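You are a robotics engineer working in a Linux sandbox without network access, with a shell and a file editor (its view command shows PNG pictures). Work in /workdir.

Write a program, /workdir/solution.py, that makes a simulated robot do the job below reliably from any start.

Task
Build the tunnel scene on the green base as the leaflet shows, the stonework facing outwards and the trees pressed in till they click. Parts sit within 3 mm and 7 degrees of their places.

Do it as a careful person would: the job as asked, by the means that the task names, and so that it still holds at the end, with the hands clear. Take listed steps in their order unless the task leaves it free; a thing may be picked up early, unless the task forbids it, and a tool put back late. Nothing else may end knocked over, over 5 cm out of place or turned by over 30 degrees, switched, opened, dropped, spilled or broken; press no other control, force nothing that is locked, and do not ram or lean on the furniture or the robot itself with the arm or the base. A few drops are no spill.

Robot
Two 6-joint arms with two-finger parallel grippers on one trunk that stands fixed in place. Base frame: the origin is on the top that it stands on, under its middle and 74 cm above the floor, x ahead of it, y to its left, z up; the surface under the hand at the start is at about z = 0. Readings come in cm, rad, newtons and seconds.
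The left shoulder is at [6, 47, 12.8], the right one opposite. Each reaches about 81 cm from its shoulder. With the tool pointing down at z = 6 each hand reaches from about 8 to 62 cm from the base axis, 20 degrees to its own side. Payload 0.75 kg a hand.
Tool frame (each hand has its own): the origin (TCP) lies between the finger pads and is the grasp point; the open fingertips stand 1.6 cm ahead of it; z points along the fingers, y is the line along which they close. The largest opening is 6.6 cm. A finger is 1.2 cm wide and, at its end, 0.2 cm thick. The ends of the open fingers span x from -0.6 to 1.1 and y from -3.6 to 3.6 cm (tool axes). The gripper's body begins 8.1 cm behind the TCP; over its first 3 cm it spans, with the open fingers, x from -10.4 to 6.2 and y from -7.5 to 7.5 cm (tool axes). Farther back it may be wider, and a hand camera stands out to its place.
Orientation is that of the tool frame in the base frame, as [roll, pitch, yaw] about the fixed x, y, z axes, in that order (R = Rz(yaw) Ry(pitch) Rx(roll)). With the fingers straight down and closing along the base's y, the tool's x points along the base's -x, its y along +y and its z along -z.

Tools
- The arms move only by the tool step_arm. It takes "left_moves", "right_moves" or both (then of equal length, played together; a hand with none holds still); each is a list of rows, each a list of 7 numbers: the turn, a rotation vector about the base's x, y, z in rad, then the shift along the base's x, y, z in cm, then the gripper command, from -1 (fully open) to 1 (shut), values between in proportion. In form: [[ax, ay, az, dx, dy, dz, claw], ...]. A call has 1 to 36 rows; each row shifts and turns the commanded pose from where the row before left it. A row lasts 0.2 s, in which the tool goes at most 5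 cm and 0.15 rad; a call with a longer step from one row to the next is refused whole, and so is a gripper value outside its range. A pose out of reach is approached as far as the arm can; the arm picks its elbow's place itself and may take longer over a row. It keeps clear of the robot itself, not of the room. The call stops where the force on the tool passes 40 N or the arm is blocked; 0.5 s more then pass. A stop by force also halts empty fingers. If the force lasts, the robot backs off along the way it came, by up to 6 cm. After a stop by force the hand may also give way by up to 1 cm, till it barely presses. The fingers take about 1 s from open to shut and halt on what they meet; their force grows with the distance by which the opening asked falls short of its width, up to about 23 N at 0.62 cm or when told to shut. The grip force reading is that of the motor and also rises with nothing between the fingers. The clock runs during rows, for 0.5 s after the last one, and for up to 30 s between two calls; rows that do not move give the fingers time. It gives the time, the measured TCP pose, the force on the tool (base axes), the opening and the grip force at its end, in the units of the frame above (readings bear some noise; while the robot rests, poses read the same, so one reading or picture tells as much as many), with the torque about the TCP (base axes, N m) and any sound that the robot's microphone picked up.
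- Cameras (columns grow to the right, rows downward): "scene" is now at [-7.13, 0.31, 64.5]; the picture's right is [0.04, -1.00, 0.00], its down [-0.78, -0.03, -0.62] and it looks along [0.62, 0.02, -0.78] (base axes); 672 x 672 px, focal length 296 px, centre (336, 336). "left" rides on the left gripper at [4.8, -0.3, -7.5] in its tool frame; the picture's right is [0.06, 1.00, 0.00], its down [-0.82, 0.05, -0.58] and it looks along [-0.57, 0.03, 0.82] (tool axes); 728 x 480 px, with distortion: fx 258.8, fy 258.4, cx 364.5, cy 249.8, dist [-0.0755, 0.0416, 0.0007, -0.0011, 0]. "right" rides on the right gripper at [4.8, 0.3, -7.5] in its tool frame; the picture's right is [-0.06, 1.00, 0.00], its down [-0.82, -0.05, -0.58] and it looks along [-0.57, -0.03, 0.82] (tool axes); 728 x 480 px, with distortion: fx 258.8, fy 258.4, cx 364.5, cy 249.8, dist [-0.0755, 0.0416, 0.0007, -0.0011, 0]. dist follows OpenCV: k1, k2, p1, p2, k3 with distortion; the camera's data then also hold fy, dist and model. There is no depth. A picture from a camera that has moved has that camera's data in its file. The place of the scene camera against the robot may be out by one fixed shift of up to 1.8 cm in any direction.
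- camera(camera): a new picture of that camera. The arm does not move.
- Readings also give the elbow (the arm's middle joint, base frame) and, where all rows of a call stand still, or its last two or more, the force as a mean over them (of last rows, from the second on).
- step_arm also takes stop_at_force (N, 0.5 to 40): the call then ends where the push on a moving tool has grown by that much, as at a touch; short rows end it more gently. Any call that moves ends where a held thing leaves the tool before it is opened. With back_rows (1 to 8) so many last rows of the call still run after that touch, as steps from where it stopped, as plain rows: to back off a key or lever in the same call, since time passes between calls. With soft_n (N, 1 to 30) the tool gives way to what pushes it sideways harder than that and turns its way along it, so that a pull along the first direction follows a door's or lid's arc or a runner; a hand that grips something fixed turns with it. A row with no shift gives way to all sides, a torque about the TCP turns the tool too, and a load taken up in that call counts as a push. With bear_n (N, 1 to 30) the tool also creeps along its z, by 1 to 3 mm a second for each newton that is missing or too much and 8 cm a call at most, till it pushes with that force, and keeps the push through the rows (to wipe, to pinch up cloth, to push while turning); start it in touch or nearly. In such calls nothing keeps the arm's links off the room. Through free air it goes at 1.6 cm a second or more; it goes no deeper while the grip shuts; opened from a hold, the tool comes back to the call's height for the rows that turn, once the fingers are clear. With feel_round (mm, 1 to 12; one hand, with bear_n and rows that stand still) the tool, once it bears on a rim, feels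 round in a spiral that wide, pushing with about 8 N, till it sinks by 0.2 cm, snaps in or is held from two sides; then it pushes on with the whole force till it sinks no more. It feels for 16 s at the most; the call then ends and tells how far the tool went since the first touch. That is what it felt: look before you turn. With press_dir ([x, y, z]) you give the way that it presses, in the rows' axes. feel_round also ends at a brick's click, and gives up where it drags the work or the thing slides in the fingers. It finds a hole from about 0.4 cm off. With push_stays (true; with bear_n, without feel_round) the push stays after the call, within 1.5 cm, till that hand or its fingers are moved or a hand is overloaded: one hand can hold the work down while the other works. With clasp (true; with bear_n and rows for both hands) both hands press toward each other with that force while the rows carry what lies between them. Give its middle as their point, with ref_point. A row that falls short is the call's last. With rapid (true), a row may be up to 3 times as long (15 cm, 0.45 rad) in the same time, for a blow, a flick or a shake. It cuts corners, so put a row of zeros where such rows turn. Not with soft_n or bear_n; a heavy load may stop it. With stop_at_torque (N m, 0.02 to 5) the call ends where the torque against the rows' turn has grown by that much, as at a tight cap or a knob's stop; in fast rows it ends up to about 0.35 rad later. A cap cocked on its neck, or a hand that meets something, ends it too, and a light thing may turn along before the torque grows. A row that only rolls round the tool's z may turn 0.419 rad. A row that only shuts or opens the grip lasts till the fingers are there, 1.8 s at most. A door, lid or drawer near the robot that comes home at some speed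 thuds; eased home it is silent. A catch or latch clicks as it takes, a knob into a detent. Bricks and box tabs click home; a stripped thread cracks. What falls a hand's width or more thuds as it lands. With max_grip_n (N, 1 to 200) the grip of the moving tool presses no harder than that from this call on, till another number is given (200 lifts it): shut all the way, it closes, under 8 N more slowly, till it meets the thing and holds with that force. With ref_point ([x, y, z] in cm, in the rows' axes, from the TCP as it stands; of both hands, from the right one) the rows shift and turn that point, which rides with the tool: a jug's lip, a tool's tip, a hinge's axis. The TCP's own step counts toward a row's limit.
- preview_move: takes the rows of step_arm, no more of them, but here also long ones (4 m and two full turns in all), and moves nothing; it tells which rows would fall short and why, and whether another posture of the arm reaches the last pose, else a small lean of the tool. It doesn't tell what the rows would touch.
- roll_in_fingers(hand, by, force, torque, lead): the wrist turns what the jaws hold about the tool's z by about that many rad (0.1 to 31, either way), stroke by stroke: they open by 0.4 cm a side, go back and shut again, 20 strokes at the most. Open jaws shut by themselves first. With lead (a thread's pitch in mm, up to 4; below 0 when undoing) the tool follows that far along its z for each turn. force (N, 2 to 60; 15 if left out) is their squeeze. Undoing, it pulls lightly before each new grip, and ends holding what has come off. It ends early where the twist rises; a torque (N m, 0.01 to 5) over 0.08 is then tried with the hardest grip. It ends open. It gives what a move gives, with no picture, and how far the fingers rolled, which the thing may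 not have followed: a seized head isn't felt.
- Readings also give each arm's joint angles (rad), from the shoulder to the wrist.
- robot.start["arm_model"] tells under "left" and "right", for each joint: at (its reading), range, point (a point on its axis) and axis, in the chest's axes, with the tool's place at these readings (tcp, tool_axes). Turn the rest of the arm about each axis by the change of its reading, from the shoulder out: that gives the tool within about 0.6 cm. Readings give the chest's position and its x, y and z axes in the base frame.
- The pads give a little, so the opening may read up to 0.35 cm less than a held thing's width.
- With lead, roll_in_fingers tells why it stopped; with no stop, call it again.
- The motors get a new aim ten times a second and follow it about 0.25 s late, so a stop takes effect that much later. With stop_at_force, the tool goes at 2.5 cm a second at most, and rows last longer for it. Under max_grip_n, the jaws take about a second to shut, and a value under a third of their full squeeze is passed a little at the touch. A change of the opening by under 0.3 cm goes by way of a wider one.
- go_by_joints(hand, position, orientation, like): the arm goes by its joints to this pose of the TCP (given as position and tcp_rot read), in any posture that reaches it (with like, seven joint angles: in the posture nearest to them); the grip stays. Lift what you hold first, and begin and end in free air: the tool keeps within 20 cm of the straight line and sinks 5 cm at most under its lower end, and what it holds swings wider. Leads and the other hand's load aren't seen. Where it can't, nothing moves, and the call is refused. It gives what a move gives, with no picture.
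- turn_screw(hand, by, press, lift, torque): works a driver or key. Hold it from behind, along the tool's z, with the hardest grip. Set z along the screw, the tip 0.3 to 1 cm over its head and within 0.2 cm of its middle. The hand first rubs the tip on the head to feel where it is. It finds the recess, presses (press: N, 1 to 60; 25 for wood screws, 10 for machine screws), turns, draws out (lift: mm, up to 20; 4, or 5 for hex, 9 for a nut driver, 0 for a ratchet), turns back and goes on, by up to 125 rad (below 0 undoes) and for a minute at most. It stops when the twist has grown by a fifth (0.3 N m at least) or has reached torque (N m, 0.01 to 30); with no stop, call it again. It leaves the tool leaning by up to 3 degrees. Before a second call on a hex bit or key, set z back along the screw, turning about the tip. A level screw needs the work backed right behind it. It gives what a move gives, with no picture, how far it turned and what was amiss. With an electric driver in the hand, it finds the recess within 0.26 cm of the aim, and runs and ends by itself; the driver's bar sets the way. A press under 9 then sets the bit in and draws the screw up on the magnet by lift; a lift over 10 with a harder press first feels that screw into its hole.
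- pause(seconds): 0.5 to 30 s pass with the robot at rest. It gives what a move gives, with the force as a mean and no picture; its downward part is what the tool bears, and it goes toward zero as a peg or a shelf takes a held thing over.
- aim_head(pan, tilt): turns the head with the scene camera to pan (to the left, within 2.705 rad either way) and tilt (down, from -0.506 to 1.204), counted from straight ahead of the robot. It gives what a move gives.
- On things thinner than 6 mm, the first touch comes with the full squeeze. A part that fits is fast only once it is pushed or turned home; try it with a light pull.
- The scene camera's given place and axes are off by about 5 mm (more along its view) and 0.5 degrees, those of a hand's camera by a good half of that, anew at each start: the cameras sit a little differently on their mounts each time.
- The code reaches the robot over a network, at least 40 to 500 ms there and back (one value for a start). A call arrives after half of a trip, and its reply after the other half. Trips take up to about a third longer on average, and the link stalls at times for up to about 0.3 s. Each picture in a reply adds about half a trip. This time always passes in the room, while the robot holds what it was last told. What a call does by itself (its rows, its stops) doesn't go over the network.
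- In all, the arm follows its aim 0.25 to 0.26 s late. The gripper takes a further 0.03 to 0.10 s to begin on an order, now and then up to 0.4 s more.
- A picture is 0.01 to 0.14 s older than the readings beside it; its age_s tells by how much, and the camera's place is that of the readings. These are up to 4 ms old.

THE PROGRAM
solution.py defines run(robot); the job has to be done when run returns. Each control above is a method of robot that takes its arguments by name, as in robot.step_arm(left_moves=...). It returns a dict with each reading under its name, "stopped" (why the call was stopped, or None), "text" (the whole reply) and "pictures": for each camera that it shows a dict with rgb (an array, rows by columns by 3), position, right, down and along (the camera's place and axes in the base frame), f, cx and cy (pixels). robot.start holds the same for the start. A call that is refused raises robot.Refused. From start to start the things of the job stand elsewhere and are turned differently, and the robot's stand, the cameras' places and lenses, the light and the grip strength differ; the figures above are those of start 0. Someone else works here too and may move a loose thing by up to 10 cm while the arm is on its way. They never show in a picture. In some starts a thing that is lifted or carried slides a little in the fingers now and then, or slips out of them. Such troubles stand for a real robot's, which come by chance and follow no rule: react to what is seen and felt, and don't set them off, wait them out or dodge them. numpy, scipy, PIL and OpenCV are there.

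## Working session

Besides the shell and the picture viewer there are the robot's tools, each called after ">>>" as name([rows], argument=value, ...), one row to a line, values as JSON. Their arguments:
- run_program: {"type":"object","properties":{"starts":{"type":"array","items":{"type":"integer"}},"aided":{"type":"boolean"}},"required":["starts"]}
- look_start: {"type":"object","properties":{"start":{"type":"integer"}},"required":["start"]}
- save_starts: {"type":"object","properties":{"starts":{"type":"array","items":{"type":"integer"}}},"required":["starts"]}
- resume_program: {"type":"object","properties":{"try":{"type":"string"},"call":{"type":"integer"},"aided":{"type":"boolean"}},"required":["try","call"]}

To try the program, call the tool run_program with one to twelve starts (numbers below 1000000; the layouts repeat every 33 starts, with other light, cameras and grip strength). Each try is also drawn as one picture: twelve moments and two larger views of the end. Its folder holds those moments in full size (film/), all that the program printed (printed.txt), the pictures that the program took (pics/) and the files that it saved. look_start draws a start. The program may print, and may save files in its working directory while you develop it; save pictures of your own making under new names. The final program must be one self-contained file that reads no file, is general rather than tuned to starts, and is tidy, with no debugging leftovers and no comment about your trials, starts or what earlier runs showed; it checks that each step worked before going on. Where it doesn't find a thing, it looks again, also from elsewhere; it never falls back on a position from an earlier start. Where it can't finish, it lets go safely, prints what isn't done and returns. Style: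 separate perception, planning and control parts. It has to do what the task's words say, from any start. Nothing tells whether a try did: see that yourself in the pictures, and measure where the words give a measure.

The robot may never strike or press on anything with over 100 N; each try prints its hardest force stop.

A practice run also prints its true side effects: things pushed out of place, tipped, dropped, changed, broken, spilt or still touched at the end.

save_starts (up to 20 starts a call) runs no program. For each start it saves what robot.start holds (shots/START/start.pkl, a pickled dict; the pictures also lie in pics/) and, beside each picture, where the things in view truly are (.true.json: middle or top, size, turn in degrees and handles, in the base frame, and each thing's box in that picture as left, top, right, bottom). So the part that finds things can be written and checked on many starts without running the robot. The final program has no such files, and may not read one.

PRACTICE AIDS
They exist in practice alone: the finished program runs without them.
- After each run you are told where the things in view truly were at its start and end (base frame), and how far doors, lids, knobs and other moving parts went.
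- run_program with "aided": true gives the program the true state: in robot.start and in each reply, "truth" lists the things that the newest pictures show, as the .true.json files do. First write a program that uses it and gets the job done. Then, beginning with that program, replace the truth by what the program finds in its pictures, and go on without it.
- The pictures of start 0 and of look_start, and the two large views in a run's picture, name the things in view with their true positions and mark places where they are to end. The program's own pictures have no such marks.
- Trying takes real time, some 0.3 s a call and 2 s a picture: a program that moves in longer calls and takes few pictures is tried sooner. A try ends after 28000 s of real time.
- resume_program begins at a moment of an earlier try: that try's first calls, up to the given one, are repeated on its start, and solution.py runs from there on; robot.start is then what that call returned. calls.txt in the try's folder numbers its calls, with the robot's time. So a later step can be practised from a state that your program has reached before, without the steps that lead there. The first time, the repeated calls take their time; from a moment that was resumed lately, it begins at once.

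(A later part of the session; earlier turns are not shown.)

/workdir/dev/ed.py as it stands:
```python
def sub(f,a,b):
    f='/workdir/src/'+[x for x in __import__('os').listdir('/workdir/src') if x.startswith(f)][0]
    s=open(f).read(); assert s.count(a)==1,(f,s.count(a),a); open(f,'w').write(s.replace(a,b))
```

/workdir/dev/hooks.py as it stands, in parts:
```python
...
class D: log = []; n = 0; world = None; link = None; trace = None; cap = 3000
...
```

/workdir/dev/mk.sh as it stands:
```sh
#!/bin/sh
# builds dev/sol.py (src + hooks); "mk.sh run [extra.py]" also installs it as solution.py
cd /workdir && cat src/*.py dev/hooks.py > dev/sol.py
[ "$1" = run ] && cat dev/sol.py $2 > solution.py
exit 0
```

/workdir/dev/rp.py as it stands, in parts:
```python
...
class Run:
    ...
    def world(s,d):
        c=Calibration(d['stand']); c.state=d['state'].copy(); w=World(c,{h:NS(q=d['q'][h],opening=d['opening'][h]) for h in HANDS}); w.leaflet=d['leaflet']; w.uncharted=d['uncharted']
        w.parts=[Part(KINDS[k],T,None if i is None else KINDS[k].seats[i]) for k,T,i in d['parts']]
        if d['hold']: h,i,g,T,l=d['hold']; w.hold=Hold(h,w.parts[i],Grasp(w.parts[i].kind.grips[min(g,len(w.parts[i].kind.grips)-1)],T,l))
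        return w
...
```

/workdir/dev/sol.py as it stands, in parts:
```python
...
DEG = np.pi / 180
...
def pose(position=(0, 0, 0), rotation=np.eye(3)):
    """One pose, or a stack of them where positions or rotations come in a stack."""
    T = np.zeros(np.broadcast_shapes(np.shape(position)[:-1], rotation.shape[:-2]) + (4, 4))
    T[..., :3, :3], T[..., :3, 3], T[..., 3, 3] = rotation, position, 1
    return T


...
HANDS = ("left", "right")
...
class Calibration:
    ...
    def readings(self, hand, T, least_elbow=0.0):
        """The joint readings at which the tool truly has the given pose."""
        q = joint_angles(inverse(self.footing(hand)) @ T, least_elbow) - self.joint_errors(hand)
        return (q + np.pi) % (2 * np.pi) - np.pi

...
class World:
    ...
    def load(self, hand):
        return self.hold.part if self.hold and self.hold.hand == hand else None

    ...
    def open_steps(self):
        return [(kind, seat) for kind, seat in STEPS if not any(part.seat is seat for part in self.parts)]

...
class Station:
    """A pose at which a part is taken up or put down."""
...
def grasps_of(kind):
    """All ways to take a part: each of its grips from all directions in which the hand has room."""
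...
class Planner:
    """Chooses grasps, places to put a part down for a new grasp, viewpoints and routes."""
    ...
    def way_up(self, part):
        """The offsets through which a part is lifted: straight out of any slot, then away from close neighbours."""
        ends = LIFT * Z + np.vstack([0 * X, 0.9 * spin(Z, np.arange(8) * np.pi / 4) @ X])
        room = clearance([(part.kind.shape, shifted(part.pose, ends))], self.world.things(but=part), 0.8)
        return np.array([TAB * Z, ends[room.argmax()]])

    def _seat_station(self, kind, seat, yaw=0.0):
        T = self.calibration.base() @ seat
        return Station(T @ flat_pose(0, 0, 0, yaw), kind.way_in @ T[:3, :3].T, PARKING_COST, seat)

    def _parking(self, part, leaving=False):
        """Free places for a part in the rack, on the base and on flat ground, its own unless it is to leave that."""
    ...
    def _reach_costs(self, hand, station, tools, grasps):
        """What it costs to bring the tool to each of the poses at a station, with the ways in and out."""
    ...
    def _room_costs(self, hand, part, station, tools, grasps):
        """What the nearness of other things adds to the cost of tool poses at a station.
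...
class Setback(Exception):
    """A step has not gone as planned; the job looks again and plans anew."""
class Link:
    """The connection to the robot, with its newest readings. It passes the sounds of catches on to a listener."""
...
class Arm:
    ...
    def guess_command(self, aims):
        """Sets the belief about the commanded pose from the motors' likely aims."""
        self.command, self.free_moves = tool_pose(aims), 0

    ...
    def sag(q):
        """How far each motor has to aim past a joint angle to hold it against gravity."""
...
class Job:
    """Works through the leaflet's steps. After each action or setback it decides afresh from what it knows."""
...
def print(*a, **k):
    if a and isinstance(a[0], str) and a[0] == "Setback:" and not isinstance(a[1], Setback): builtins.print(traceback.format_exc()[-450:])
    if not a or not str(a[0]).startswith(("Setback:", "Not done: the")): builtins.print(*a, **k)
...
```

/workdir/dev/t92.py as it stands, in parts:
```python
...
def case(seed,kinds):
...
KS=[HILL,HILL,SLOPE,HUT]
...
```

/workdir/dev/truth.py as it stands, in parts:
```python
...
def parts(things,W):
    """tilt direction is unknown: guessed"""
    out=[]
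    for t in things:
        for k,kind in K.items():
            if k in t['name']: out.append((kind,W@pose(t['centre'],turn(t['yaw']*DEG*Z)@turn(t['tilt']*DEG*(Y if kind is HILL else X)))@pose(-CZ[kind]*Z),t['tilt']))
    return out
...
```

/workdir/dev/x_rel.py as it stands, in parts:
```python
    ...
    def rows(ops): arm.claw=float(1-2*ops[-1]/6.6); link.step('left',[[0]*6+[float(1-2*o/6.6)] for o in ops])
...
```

```bash
cd /workdir/dev && cat > t93.py <<'E'
from t92 import *
from t48 import report
import sol
for seed in map(int,sys.argv[2:]):
    w,kind,seat,s=case(seed,KS); pl=Planner(w); part=w.parts[-1]; G=grasps_of(kind)
    st=Station(part.pose,pl.way_up(part)[::-1]); tools=np.array([g.pose for g in G])
    print(seed,kind.name,'grasps by grip',Counter(kind.grips.index(g.grip) for g in G))
    for h in HANDS:
        c=pl._reach_costs(h,st,tools[None],G)[0]; ok=np.flatnonzero(np.isfinite(c))
        if len(ok):
            r=pl._room_costs(h,part,st,tools[ok],[G[i] for i in ok]); ok2=ok[np.isfinite(r)]
            print('  ',h,len(ok),len(ok2),Counter(kind.grips.index(G[i].grip) for i in ok2),sorted({int(round(np.arccos(-tools[i][2,2])/DEG)) for i in ok2}))
    print('  parking',Counter(tuple(np.round(s.pose[2,:3]).astype(int).tolist()) for s in pl._parking(part)))
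E
./py t93.py 0 122 120 134 123 107 | cut -c1-260
```

```text
122 hut grasps by grip Counter({0: 96, 1: 96, 2: 65})
   left 44 16 Counter({0: 11, 1: 5}) [135, 142, 150, 158, 165, 173, 180]
   right 51 16 Counter({1: 9, 0: 7}) [120, 128, 135, 142, 150, 158, 165, 173, 180]
  parking Counter({(0, 0, 1): 24, (1, 0, 0): 24, (-1, 0, 0): 24, (0, 1, 0): 24, (0, -1, 0): 24})
120 hut grasps by grip Counter({0: 96, 1: 96, 2: 65})
   left 55 13 Counter({0: 13}) [98, 105, 112, 120, 128, 135, 142, 150, 158]
   right 47 14 Counter({0: 11, 1: 3}) [112, 120, 128, 135, 142, 150, 158, 180]
  parking Counter({(0, 0, 1): 24, (1, 0, 0): 24, (-1, 0, 0): 24, (0, 1, 0): 24, (0, -1, 0): 24})
134 hut grasps by grip Counter({0: 96, 1: 96, 2: 65})
   left 6 0 Counter() []
   right 71 43 Counter({0: 26, 1: 17}) [105, 112, 120, 128, 135, 142, 150, 158, 165, 173, 180]
  parking Counter({(0, 0, 1): 24, (1, 0, 0): 24, (-1, 0, 0): 24, (0, 1, 0): 24, (0, -1, 0): 24})
123 slope grasps by grip Counter({16: 96, 8: 54, 9: 51, 15: 51, 0: 48, 10: 47, 14: 47, 1: 44, 7: 44, 11: 41, 13: 41, 12: 40, 2: 2, 6: 2})
   left 14 11 Counter({16: 11}) [128, 135, 142, 150, 158, 165]
   right 28 15 Counter({16: 15}) [60, 90, 98, 105, 112, 120, 128, 135, 142, 150, 158]
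  parking Counter({(0, 0, 1): 24, (1, 0, 0): 24, (-1, 0, 0): 24, (0, -1, 0): 24})
107 slope grasps by grip Counter({16: 96, 8: 54, 9: 51, 15: 51, 0: 48, 10: 47, 14: 47, 1: 44, 7: 44, 11: 41, 13: 41, 12: 40, 2: 2, 6: 2})
   right 41 25 Counter({16: 25}) [67, 75, 83, 90, 98, 105, 112, 120, 128, 135, 142, 150, 158, 165, 173]
  parking Counter({(0, 0, 1): 24, (1, 0, 0): 24, (-1, 0, 0): 24, (0, -1, 0): 24})
```

```bash
cd /workdir/dev && cat > t93.py <<'E'
from t92 import *
import sol
def feas(pl,h,part,st,G,tools,sub=None):
    c=pl._reach_costs(h,st,tools[None],G)[0]; ok=np.flatnonzero(np.isfinite(c))
    if sub is not None: ok=np.intersect1d(ok,sub)
    if not len(ok): return ok,ok
    r=pl._room_costs(h,part,st,tools[ok],[G[i] for i in ok]); return ok,ok[np.isfinite(r)]
for seed in map(int,sys.argv[2:]):
    w,kind,seat,s=case(seed,KS); pl=Planner(w); part=w.parts[-1]; G=grasps_of(kind)
    st=Station(part.pose,pl.way_up(part)[::-1]); tools=np.array([g.pose for g in G]); P=pl._parking(part)
    for h in HANDS:
        ok=feas(pl,h,part,st,G,tools)[1]; A=Counter(); B=Counter()
        for p in P:
            a,b=feas(pl,h,part,p,G,tools,ok); up=tuple(np.round(p.pose[2,:3]).astype(int).tolist())
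            for i in a: A[up,kind.grips.index(G[i].grip),int(round(np.arccos(-(p.pose@tools[i])[2,2])/DEG))]+=1
            for i in b: B[up,kind.grips.index(G[i].grip),int(round(np.arccos(-(p.pose@tools[i])[2,2])/DEG))]+=1
        print(seed,h,len(ok),dict(A),dict(B))
E
./py t93.py 0 122 134 107 | cut -c1-600
```

```text
122 left 16 {((-1, 0, 0), 1, 53): 14, ((-1, 0, 0), 1, 45): 16, ((0, 1, 0), 0, 60): 25, ((0, 1, 0), 0, 53): 24, ((0, 1, 0), 0, 52): 2} {((-1, 0, 0), 1, 45): 1}
122 right 16 {((-1, 0, 0), 1, 53): 11, ((-1, 0, 0), 1, 45): 13, ((-1, 0, 0), 1, 60): 11, ((-1, 0, 0), 1, 52): 2, ((0, 1, 0), 0, 60): 12, ((0, 1, 0), 0, 53): 11, ((0, 1, 0), 0, 45): 16, ((0, 1, 0), 0, 38): 18, ((0, 1, 0), 0, 30): 19, ((0, 1, 0), 0, 52): 2} {((0, 1, 0), 0, 30): 6, ((0, 1, 0), 0, 45): 1, ((0, 1, 0), 0, 38): 3}
134 left 0 {} {}
134 right 43 {((-1, 0, 0), 1, 53): 22, ((-1, 0, 0), 1, 45): 13, ((-1, 0, 0), 1, 60): 22, ((-1, 0, 0), 1, 52): 4, ((0, 1, 0), 0, 60): 24, ((0, 1, 0), 0, 53): 23, ((0, 1, 0), 0, 45): 32, ((0, 1, 0), 0, 38): 36, ((0, 1, 0), 0, 30): 40, ((0, 1, 0), 0, 23): 40, ((0, 1, 0), 0, 15): 22, ((0, 1, 0), 0, 52): 4, ((0, 1, 0), 0, 22): 4} {((-1, 0, 0), 1, 52): 1, ((-1, 0, 0), 1, 53): 1, ((0, 1, 0), 0, 30): 15, ((0, 1, 0), 0, 23): 19, ((0, 1, 0), 0, 38): 11, ((0, 1, 0), 0, 15): 8, ((0, 1, 0), 0, 45): 6, ((0, 1, 0), 0, 53): 2}
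107 left 0 {} {}
107 right 25 {} {}
```

```bash
cd /workdir/dev && cat >> t93.py <<'E'
    S=[st,replace(pl._seat_station(kind,seat),cost=0,goal=True)]+P
    F=[{(h,int(i)) for h in HANDS for i in feas(pl,h,part,p,G,tools)[1]} for p in S]; front={0}; seen={0}
    for lvl in range(6):
        opts=set().union(*[F[i] for i in front]); front={i for i in range(len(S)) if F[i]&opts}-seen; seen|=front
        print('  level',lvl+1,1 in front,dict(Counter(tuple(np.round(S[i].pose[2,:3]).astype(int).tolist()) for i in front)))
        if not front or 1 in front: break
    print({tuple(np.round(p.pose[:2,3]/3).astype(int).tolist()) for p in P})
E
./py t93.py 0 122 134 120 | grep -v "^1" | cut -c1-300
```

```text
  level 1 False {(0, 1, 0): 6, (-1, 0, 0): 1}
  level 2 False {(-1, 0, 0): 19, (0, 1, 0): 18}
  level 3 False {(-1, 0, 0): 4, (0, 0, 1): 8, (0, -1, 0): 2}
  level 4 True {(0, 0, 1): 17, (1, 0, 0): 3, (0, -1, 0): 18}
{(5, -8), (1, -8), (-2, -8), (-1, -9), (-2, -9), (5, -9), (2, -7), (4, -9), (4, -8), (2, -8), (-1, -8), (1, -7)}
  level 1 False {(-1, 0, 0): 2, (0, 1, 0): 10}
  level 2 False {(-1, 0, 0): 21, (0, 1, 0): 14}
  level 3 False {(0, 0, 1): 10, (0, -1, 0): 4, (-1, 0, 0): 1}
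  level 4 True {(0, 0, 1): 15, (1, 0, 0): 3, (0, -1, 0): 19}
{(-4, -9), (-3, -9), (3, -9), (0, -7), (-1, -7), (-3, -8), (0, -8), (3, -8), (-1, -8), (-4, -8)}
  level 1 False {(0, 1, 0): 10}
  level 2 False {(-1, 0, 0): 5, (0, 1, 0): 14}
  level 3 False {(0, 0, 1): 5, (-1, 0, 0): 19}
  level 4 True {(0, 0, 1): 20, (1, 0, 0): 3, (0, -1, 0): 4}
{(5, -8), (1, -8), (-2, -8), (-1, -9), (-2, -9), (5, -9), (2, -7), (4, -9), (4, -8), (2, -8), (-1, -8), (1, -7)}
```

```bash
cd /workdir/dev && cat > e1.py <<'E'
from ed import sub
sub('f','''PARKING_COST = 6.0
''','''PARKING_COST = 6.0
MOST_CARRIES = 5  # for one part
''')
sub('f','''    for _ in range(3):
        onward''','''    for _ in range(MOST_CARRIES):
        onward''')
sub('f','count = min(range(3), key','count = min(range(MOST_CARRIES), key')
E
./py e1.py && ./mk.sh && (timeout 560 ./py t92.py 100 420 > /tmp/a.txt 2>&1 & timeout 560 ./py t54.py 1000 420 > /tmp/b.txt 2>&1; wait); cat /tmp/a.txt /tmp/b.txt | cut -c1-330
```

```text
105 lay 9 [34.  4.] [ 32.1 -23.1  -1.3] [ 0.9  0.1 -0.4] foot 20 slope1  NONE 0s
107 lay 3 [34. 10.] [23.6  1.1 -0.2] [ 0.1  0.9 -0.4] foot 44 slope1  NONE 0s
114 lay 5 [29.  4.] [21.  -0.3 -0.2] [-0.6  0.7 -0.4] foot 38 slope1  NONE 2s
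118 lay 12 [34. 10.] [ 39.7 -19.5  -2.2] [ 0.5 -0.1 -0.8] foot 19 hut0  NONE 13s
121 lay 8 [34. -0.] [ 12.9 -30.7  -1.3] [-0.9 -0.2 -0.4] foot 34 slope0  NONE 1s
123 lay 0 [39. -0.] [ 13.2 -23.7  -1.3] [ 0.8 -0.4 -0.4] foot 35 slope1  NONE 2s
138 lay 21 [29. -0.] [26.9 -2.8 -0.2] [ 0.8 -0.5 -0.4] foot 28 slope1  NONE 4s
141 lay 12 [34. 10.] [  5.1 -23.8  -1.3] [-0.2  0.9 -0.4] foot 43 slope1  NONE 3s
145 lay 17 [39. -0.] [ 37.2 -22.6  -1.3] [-0.6 -0.7 -0.4] foot 14 slope0  NONE 2s
146 lay 28 [34.  4.] [ 38.5 -24.9  -2.2] [ 0.4 -0.4 -0.8] foot 13 hut0  NONE 13s
147 lay 1 [29. -0.] [ 30.7 -14.   -1.1] [ 0.3 -0.5 -0.8] foot 18 hut0  NONE 17s
154 lay 10 [34.  4.] [ 38.2 -22.1  -1.3] [ 0.5  0.8 -0.4] foot 15 slope1  NONE 1s
[(('hill', False), 22), (('hut', False), 18), (('hut', True), 3), (('slope', False), 7), (('slope', True), 9)]
1060 lay 2 [29.  4.] [ 36.5 -10.   -2.9] [0. 0. 1.] foot 20 track1  NONE 0s
1069 lay 17 [39. -0.] [31.4 11.1 -2.9] [0. 0. 1.] foot 47 track0  NONE 1s
1093 lay 28 [34.  4.] [ -6.3 -12.8  -1.9] [0.7 0.8 0. ] foot 39 right0  NONE 5s
1116 lay 6 [34.  4.] [ 37.  -11.1  -2.9] [0. 0. 1.] foot 22 track1  NONE 0s
[(('hill', False), 17), (('hut', False), 18), (('left-hand wall', False), 24), (('portal', False), 15), (('right-hand wall', False), 19), (('right-hand wall', True), 1), (('slope', False), 34), (('track', False), 19), (('track', True), 3), (('tree', False), 37)]
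```

```bash
cd /workdir/runs && for f in */trace.txt; do if grep -E "SETBACK.*(left the (tool|fingers))" $f | grep -qv INJECTED; then echo "== $f"; grep -E "SETBACK| plan " $f | grep -A2 -B1 -E "SETBACK.*(left the (tool|fingers))" | grep -v INJECTED | cut -c1-150 | head -8; fi; done | head -90; ls | wc -l
```

```text
== 015_start18/trace.txt
  448 SETBACK stopped in row 7 (right hand): the held thing left the tool; the commanded pose is now the measured one 
== 017_start132/trace.txt
  160 plan track [-7.45  0.  ] ('left', 0, 'from', array([  0.03, -15.86,  -1.56]), 'to', array([-7.44,  0.02, -0.3 ]), 'tilt 0', 'call', 63)
  180 SETBACK stopped in row 12 (left hand): the held thing left the tool; the commanded pose is now the measured one 
  197 plan track [-7.45  0.  ] ('left', 0, 'from', array([-5.47, -3.36, -0.04]), 'to', array([-7.44,  0.01, -0.29]), 'tilt 0', 'call', 80)
  260 plan track [7.45 0.  ] ('right', 0, 'from', array([ 24.07, -15.85,  -1.51]), 'to', array([ 7.45,  0.02, -0.29]), 'tilt 0', 'call', 116)
== 017_start139/trace.txt
 1692 plan tree [-10.5  -7. ] ('left', 0, 'from', array([-33.83, -17.25,  -2.5 ]), 'to', array([-10.51,  -7.  ,   0.02]), 'tilt 7', 'call', 919)
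 1711 SETBACK stopped in row 1 (left hand): the held thing left the tool; the commanded pose is now the measured one 
 1724 plan tree [-10.5  -7. ] ('left', 0, 'from', array([-52.51,  -3.64,  -2.04]), 'to', array([-10.51,  -7.  ,   0.02]), 'tilt 60', 'call', 942)
== 017_start145/trace.txt
 1305 plan slope [0.  7.7] ('right', 0, 'from', array([37.54, -4.72, -2.57]), 'to', array([  9. , -16. ,  -1.4]), 'tilt 0', 'call', 576)
 1331 SETBACK stopped in row 9 (right hand): the held thing left the tool; the commanded pose is now the measured one 
 1349 plan slope [0.  7.7] ('right', 0, 'from', array([36.71, -4.45, -2.51]), 'to', array([  9. , -16. ,  -1.4]), 'tilt 0', 'call', 595)
 1357 SETBACK the slope is not where it should be 
== 017_start154/trace.txt
  253 plan track [-7.45  0.  ] ('left', 0, 'from', array([  0.01, -15.89,  -1.51]), 'to', array([-7.45, -0.01, -0.29]), 'tilt 13', 'call', 112)
  267 SETBACK stopped in row 1 (left hand): the held thing left the tool; the commanded pose is now the measured one 
  282 plan track [-7.45  0.  ] ('left', 0, 'from', array([-7.19,  1.56,  0.15]), 'to', array([-7.44,  0.01, -0.29]), 'tilt 0', 'call', 123)
  290 SETBACK the track has shifted 
== 020_start178/trace.txt
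  220 plan track [7.45 0.  ] ('right', 0, 'from', array([24.03, -7.05, -1.48]), 'to', array([ 16.5, -25.5,  -2.5]), 'tilt 0', 'call', 100)
  244 SETBACK stopped in row 9 (right hand): the held thing left the tool; the commanded pose is now the measured one 
  261 plan track [7.45 0.  ] ('right', 0, 'from', array([23.38, -8.94, -1.46]), 'to', array([ 16.5, -25.5,  -2.5]), 'tilt 0', 'call', 120)
  336 plan track [7.45 0.  ] ('right', 0, 'from', array([ 23.99, -15.89,  -1.53]), 'to', array([ 7.46,  0.01, -0.29]), 'tilt 7', 'call', 163)
== 025_start217/trace.txt
  168 plan track [-7.45  0.  ] ('left', 0, 'from', array([  0.02, -15.89,  -1.52]), 'to', array([-7.44,  0.02, -0.3 ]), 'tilt 0', 'call', 61)
  191 SETBACK stopped in row 9 (left hand): the held thing left the tool; the commanded pose is now the measured one 
  220 plan track [-7.45  0.  ] ('left', 0, 'from', array([ -1.7 , -11.68,  -0.4 ]), 'to', array([-7.43, -0.01, -0.29]), 'tilt 0', 'call', 83)
  297 plan track [7.45 0.  ] ('right', 0, 'from', array([ 24.04, -15.87,  -1.5 ]), 'to', array([ 7.48,  0.  , -0.29]), 'tilt 0', 'call', 121)
== 025_start230/trace.txt
  262 plan track [7.45 0.  ] ('right', 0, 'from', array([ 24.01, -15.86,  -1.55]), 'to', array([ 7.45,  0.03, -0.29]), 'tilt 0', 'call', 117)
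  287 SETBACK stopped in row 15 (right hand): the held thing left the tool; the commanded pose is now the measured one 
  330 plan portal [3.4 0. ] ('left', 0, 'from', array([-24.51,   3.96,  -1.05]), 'to', array([3.4 , 0.01, 0.01]), 'tilt 22', 'call', 150)
  403 plan portal [-3.4  0. ] ('left', 0, 'from', array([-24.49,   8.97,  -1.04]), 'to', array([-3.41,  0.02,  0.01]), 'tilt 7', 'call', 192)
== 026_start233/trace.txt
  330 plan portal [-3.4  0. ] ('left', 0, 'from', array([-24.53,   8.93,  -1.09]), 'to', array([-3.4 ,  0.  ,  0.01]), 'tilt 0', 'call', 169)
  393 plan portal [-3.4  0. ] ('left', 0, 'from', array([-20.51,   8.63,  -0.23]), 'to', array([-3.4 , -0.02,  0.01]), 'tilt 0', 'call', 200)
  463 plan right-hand wall [3.4  7.58] ('left', 0, 'from', array([-20.5 ,  -6.06,  -1.  ]), 'to', array([3.4 , 7.57, 0.01]), 'tilt 0', 'call', 244)
--
  693 plan left-hand wall [ 3.4  -7.58] ('left', 1, 'from', array([-28.53,  -1.09,  -1.03]), 'to', array([ 3.4 , -7.57,  0.03]), 'tilt 0', 'call', 369
  752 plan left-hand wall [ 3.4  -7.58] ('left', 4, 'from', array([-15.67,   4.47,   0.09]), 'to', array([ -6.2 , -25.25,  -3.  ]), 'tilt 8', 'call', 
  831 plan left-hand wall [ 3.4  -7.58] ('left', 4, 'from', array([ -6.1 , -25.25,  -2.95]), 'to', array([-28.5,  -1.1,  -1. ]), 'tilt 53', 'call', 43
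--
== 026_start240/trace.txt
  577 plan left-hand wall [-3.4   7.58] ('left', 1, 'from', array([-28.51,  -6.12,  -1.06]), 'to', array([-3.41,  7.61,  0.01]), 'tilt 0', 'call', 269
  637 plan left-hand wall [-3.4   7.58] ('left', 1, 'from', array([-28.55,  -1.02,  -1.06]), 'to', array([-3.41,  7.59,  0.01]), 'tilt 0', 'call', 296
  716 plan right-hand wall [-3.4  -7.58] ('left', 0, 'from', array([-20.47,  -1.1 ,  -1.08]), 'to', array([-3.4 , -7.56,  0.02]), 'tilt 7', 'call', 33
--
  996 plan left-hand wall [ 3.4  -7.58] ('left', 4, 'from', array([ 13.59, -27.56,  -3.05]), 'to', array([-20.5,  -6.1,  -1. ]), 'tilt 53', 'call', 45
 1025 SETBACK stopped in row 10 (left hand): the held thing left the tool; the commanded pose is now the measured one 
 1044 plan left-hand wall [ 3.4  -7.58] ('left', 4, 'from', array([ 11.47, -24.75,  -2.99]), 'to', array([-20.5,  -6.1,  -1. ]), 'tilt 53', 'call', 47
 1141 plan left-hand wall [ 3.4  -7.58] ('left', 1, 'from', array([-20.59,  -6.19,  -1.03]), 'to', array([ 3.42, -7.55,  0.02]), 'tilt 0', 'call', 519
== 026_start245/trace.txt
  317 plan portal [3.4 0. ] ('left', 0, 'from', array([-24.54,   3.97,  -1.07]), 'to', array([3.4 , 0.  , 0.01]), 'tilt 30', 'call', 151)
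  418 plan portal [3.4 0. ] ('left', 3, 'from', array([-24.5 ,   8.97,  -1.07]), 'to', array([3.41, 0.01, 0.01]), 'tilt 30', 'call', 198)
  427 SETBACK the portal has shifted 
--
  823 plan left-hand wall [-3.4   7.58] ('left', 1, 'from', array([-28.5 ,  -6.04,  -1.02]), 'to', array([-3.4 ,  7.58,  0.01]), 'tilt 15', 'call', 39
  967 plan left-hand wall [-3.4   7.58] ('left', 1, 'from', array([-28.58,  -1.15,  -1.07]), 'to', array([-3.4 ,  7.58,  0.02]), 'tilt 15', 'call', 45
 1050 plan right-hand wall [-3.4  -7.58] ('left', 0, 'from', array([-20.49,  -1.07,  -1.02]), 'to', array([-3.4 , -7.56,  0.02]), 'tilt 7', 'call', 49
--
== 026_start254/trace.txt
  422 plan portal [-3.4  0. ] ('left', 0, 'from', array([-24.5 ,   8.91,  -1.07]), 'to', array([-3.4 ,  0.01,  0.01]), 'tilt 7', 'call', 181)
  482 plan portal [-3.4  0. ] ('left', 0, 'from', array([-16.16,   7.09,   0.28]), 'to', array([-3.39,  0.01,  0.01]), 'tilt 7', 'call', 204)
  576 plan right-hand wall [3.4  7.58] ('left', 0, 'from', array([-20.5 ,  -6.06,  -1.05]), 'to', array([-3.39, -7.57,  0.01]), 'tilt 0', 'call', 247)
  637 plan right-hand wall [3.4  7.58] ('left', 0, 'from', array([-20.49,  -1.1 ,  -1.07]), 'to', array([-3.4 , -7.59,  0.02]), 'tilt 0', 'call', 270)
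  729 plan right-hand wall [3.4  7.58] ('right', 0, 'from', array([-3.35, -7.56,  0.01]), 'to', array([3.4 , 7.56, 0.01]), 'tilt 0', 'call', 308)
--
 1313 plan hill [0. 0.] ('right', 0, 'from', array([21.09,  4.94, -1.42]), 'to', array([-0.  ,  0.  ,  0.02]), 'tilt 15', 'call', 567)
 1335 SETBACK stopped in row 7 (right hand): the held thing left the tool; the commanded pose is now the measured one 
114
```

```bash
cd /workdir/dev && grep -n "cap" hooks.py | cut -c1-200; sed -n '/^def run/,$p' hooks.py | cut -c1-220 | head -40; cat > x_drop2.py <<'E'

# practice only: opens the fingers in mid-carry to exercise the recovery; tracks and portals only
D.cap = 2600
_step = Link.step
class Inj: rng = None; left = {0: 3, 1: 3, 2: 1, 3: 1}; none = 0
def step(self, hand, rows):
    if Inj.rng is None:
        Inj.rng = np.random.default_rng(int(abs(sum(self.readings["left_position"]) * 1e4 + self.readings["left_tcp_rot"][0] * 1e3)))
    w = D.world
    if w and w.load(hand) and len(rows) >= 11 and abs(np.sum(rows, 0)[3:6]).max() > 4 and Inj.left.get(15 - len(w.open_steps())):
        Inj.left[15 - len(w.open_steps())] -= 1
        k = int(Inj.rng.integers(0, len(rows) - 7))
        _step(self, hand, [r[:6] + [-1.0 if i >= k else r[6]] for i, r in enumerate(rows[:k + 3])])
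        _step(self, hand, [[0] * 6 + [1.0]] * 2)
        for arm in self.arms.values(): arm.guess_command(arm.q + arm.sag(arm.q)) if arm.hand == hand else 0
        raise Setback("INJECTED: the held thing left the tool")
    return _step(self, hand, rows)
Link.step = step
_adv = Job._advance
def adv(self):
    if len(self.world.open_steps()) <= 11 or Inj.none >= 3: D.cap = 0
    try: _adv(self)
    except Setback as s:
        Inj.none += "no way is found" in str(s); raise
Job._advance = adv
E
./mk.sh run dev/x_drop2.py && ./py -c "
import sys; sys.path.insert(0,'..'); import solution"
```

```text
8:class D: log = []; n = 0; world = None; link = None; trace = None; cap = 3000
65:    def cap(job):
66:        if D.link.readings["t"] > D.cap: job.ACTIONS_PER_STEP = 0
67:    wrap(Job, "_advance", None, cap)
def run(robot):
    D.trace = open("trace.txt", "w"); install(); note("start", reply={a: b for a, b in robot.start.items() if a != "pictures"})
    try: spy = Spy(robot); main(spy); verdict(spy)
    except Exception: print(traceback.format_exc()[-450:])
    finally:
        pickle.dump(D.log, open("log.pkl", "wb"))
        print(len([e for e in D.log if e["tag"] == "setback"]), "setbacks t %.0f cpu %.0f mem %d pics %d" % (D.link.readings["t"], time.process_time(), resource.getrusage(0).ru_maxrss / 1024, D.n))
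```

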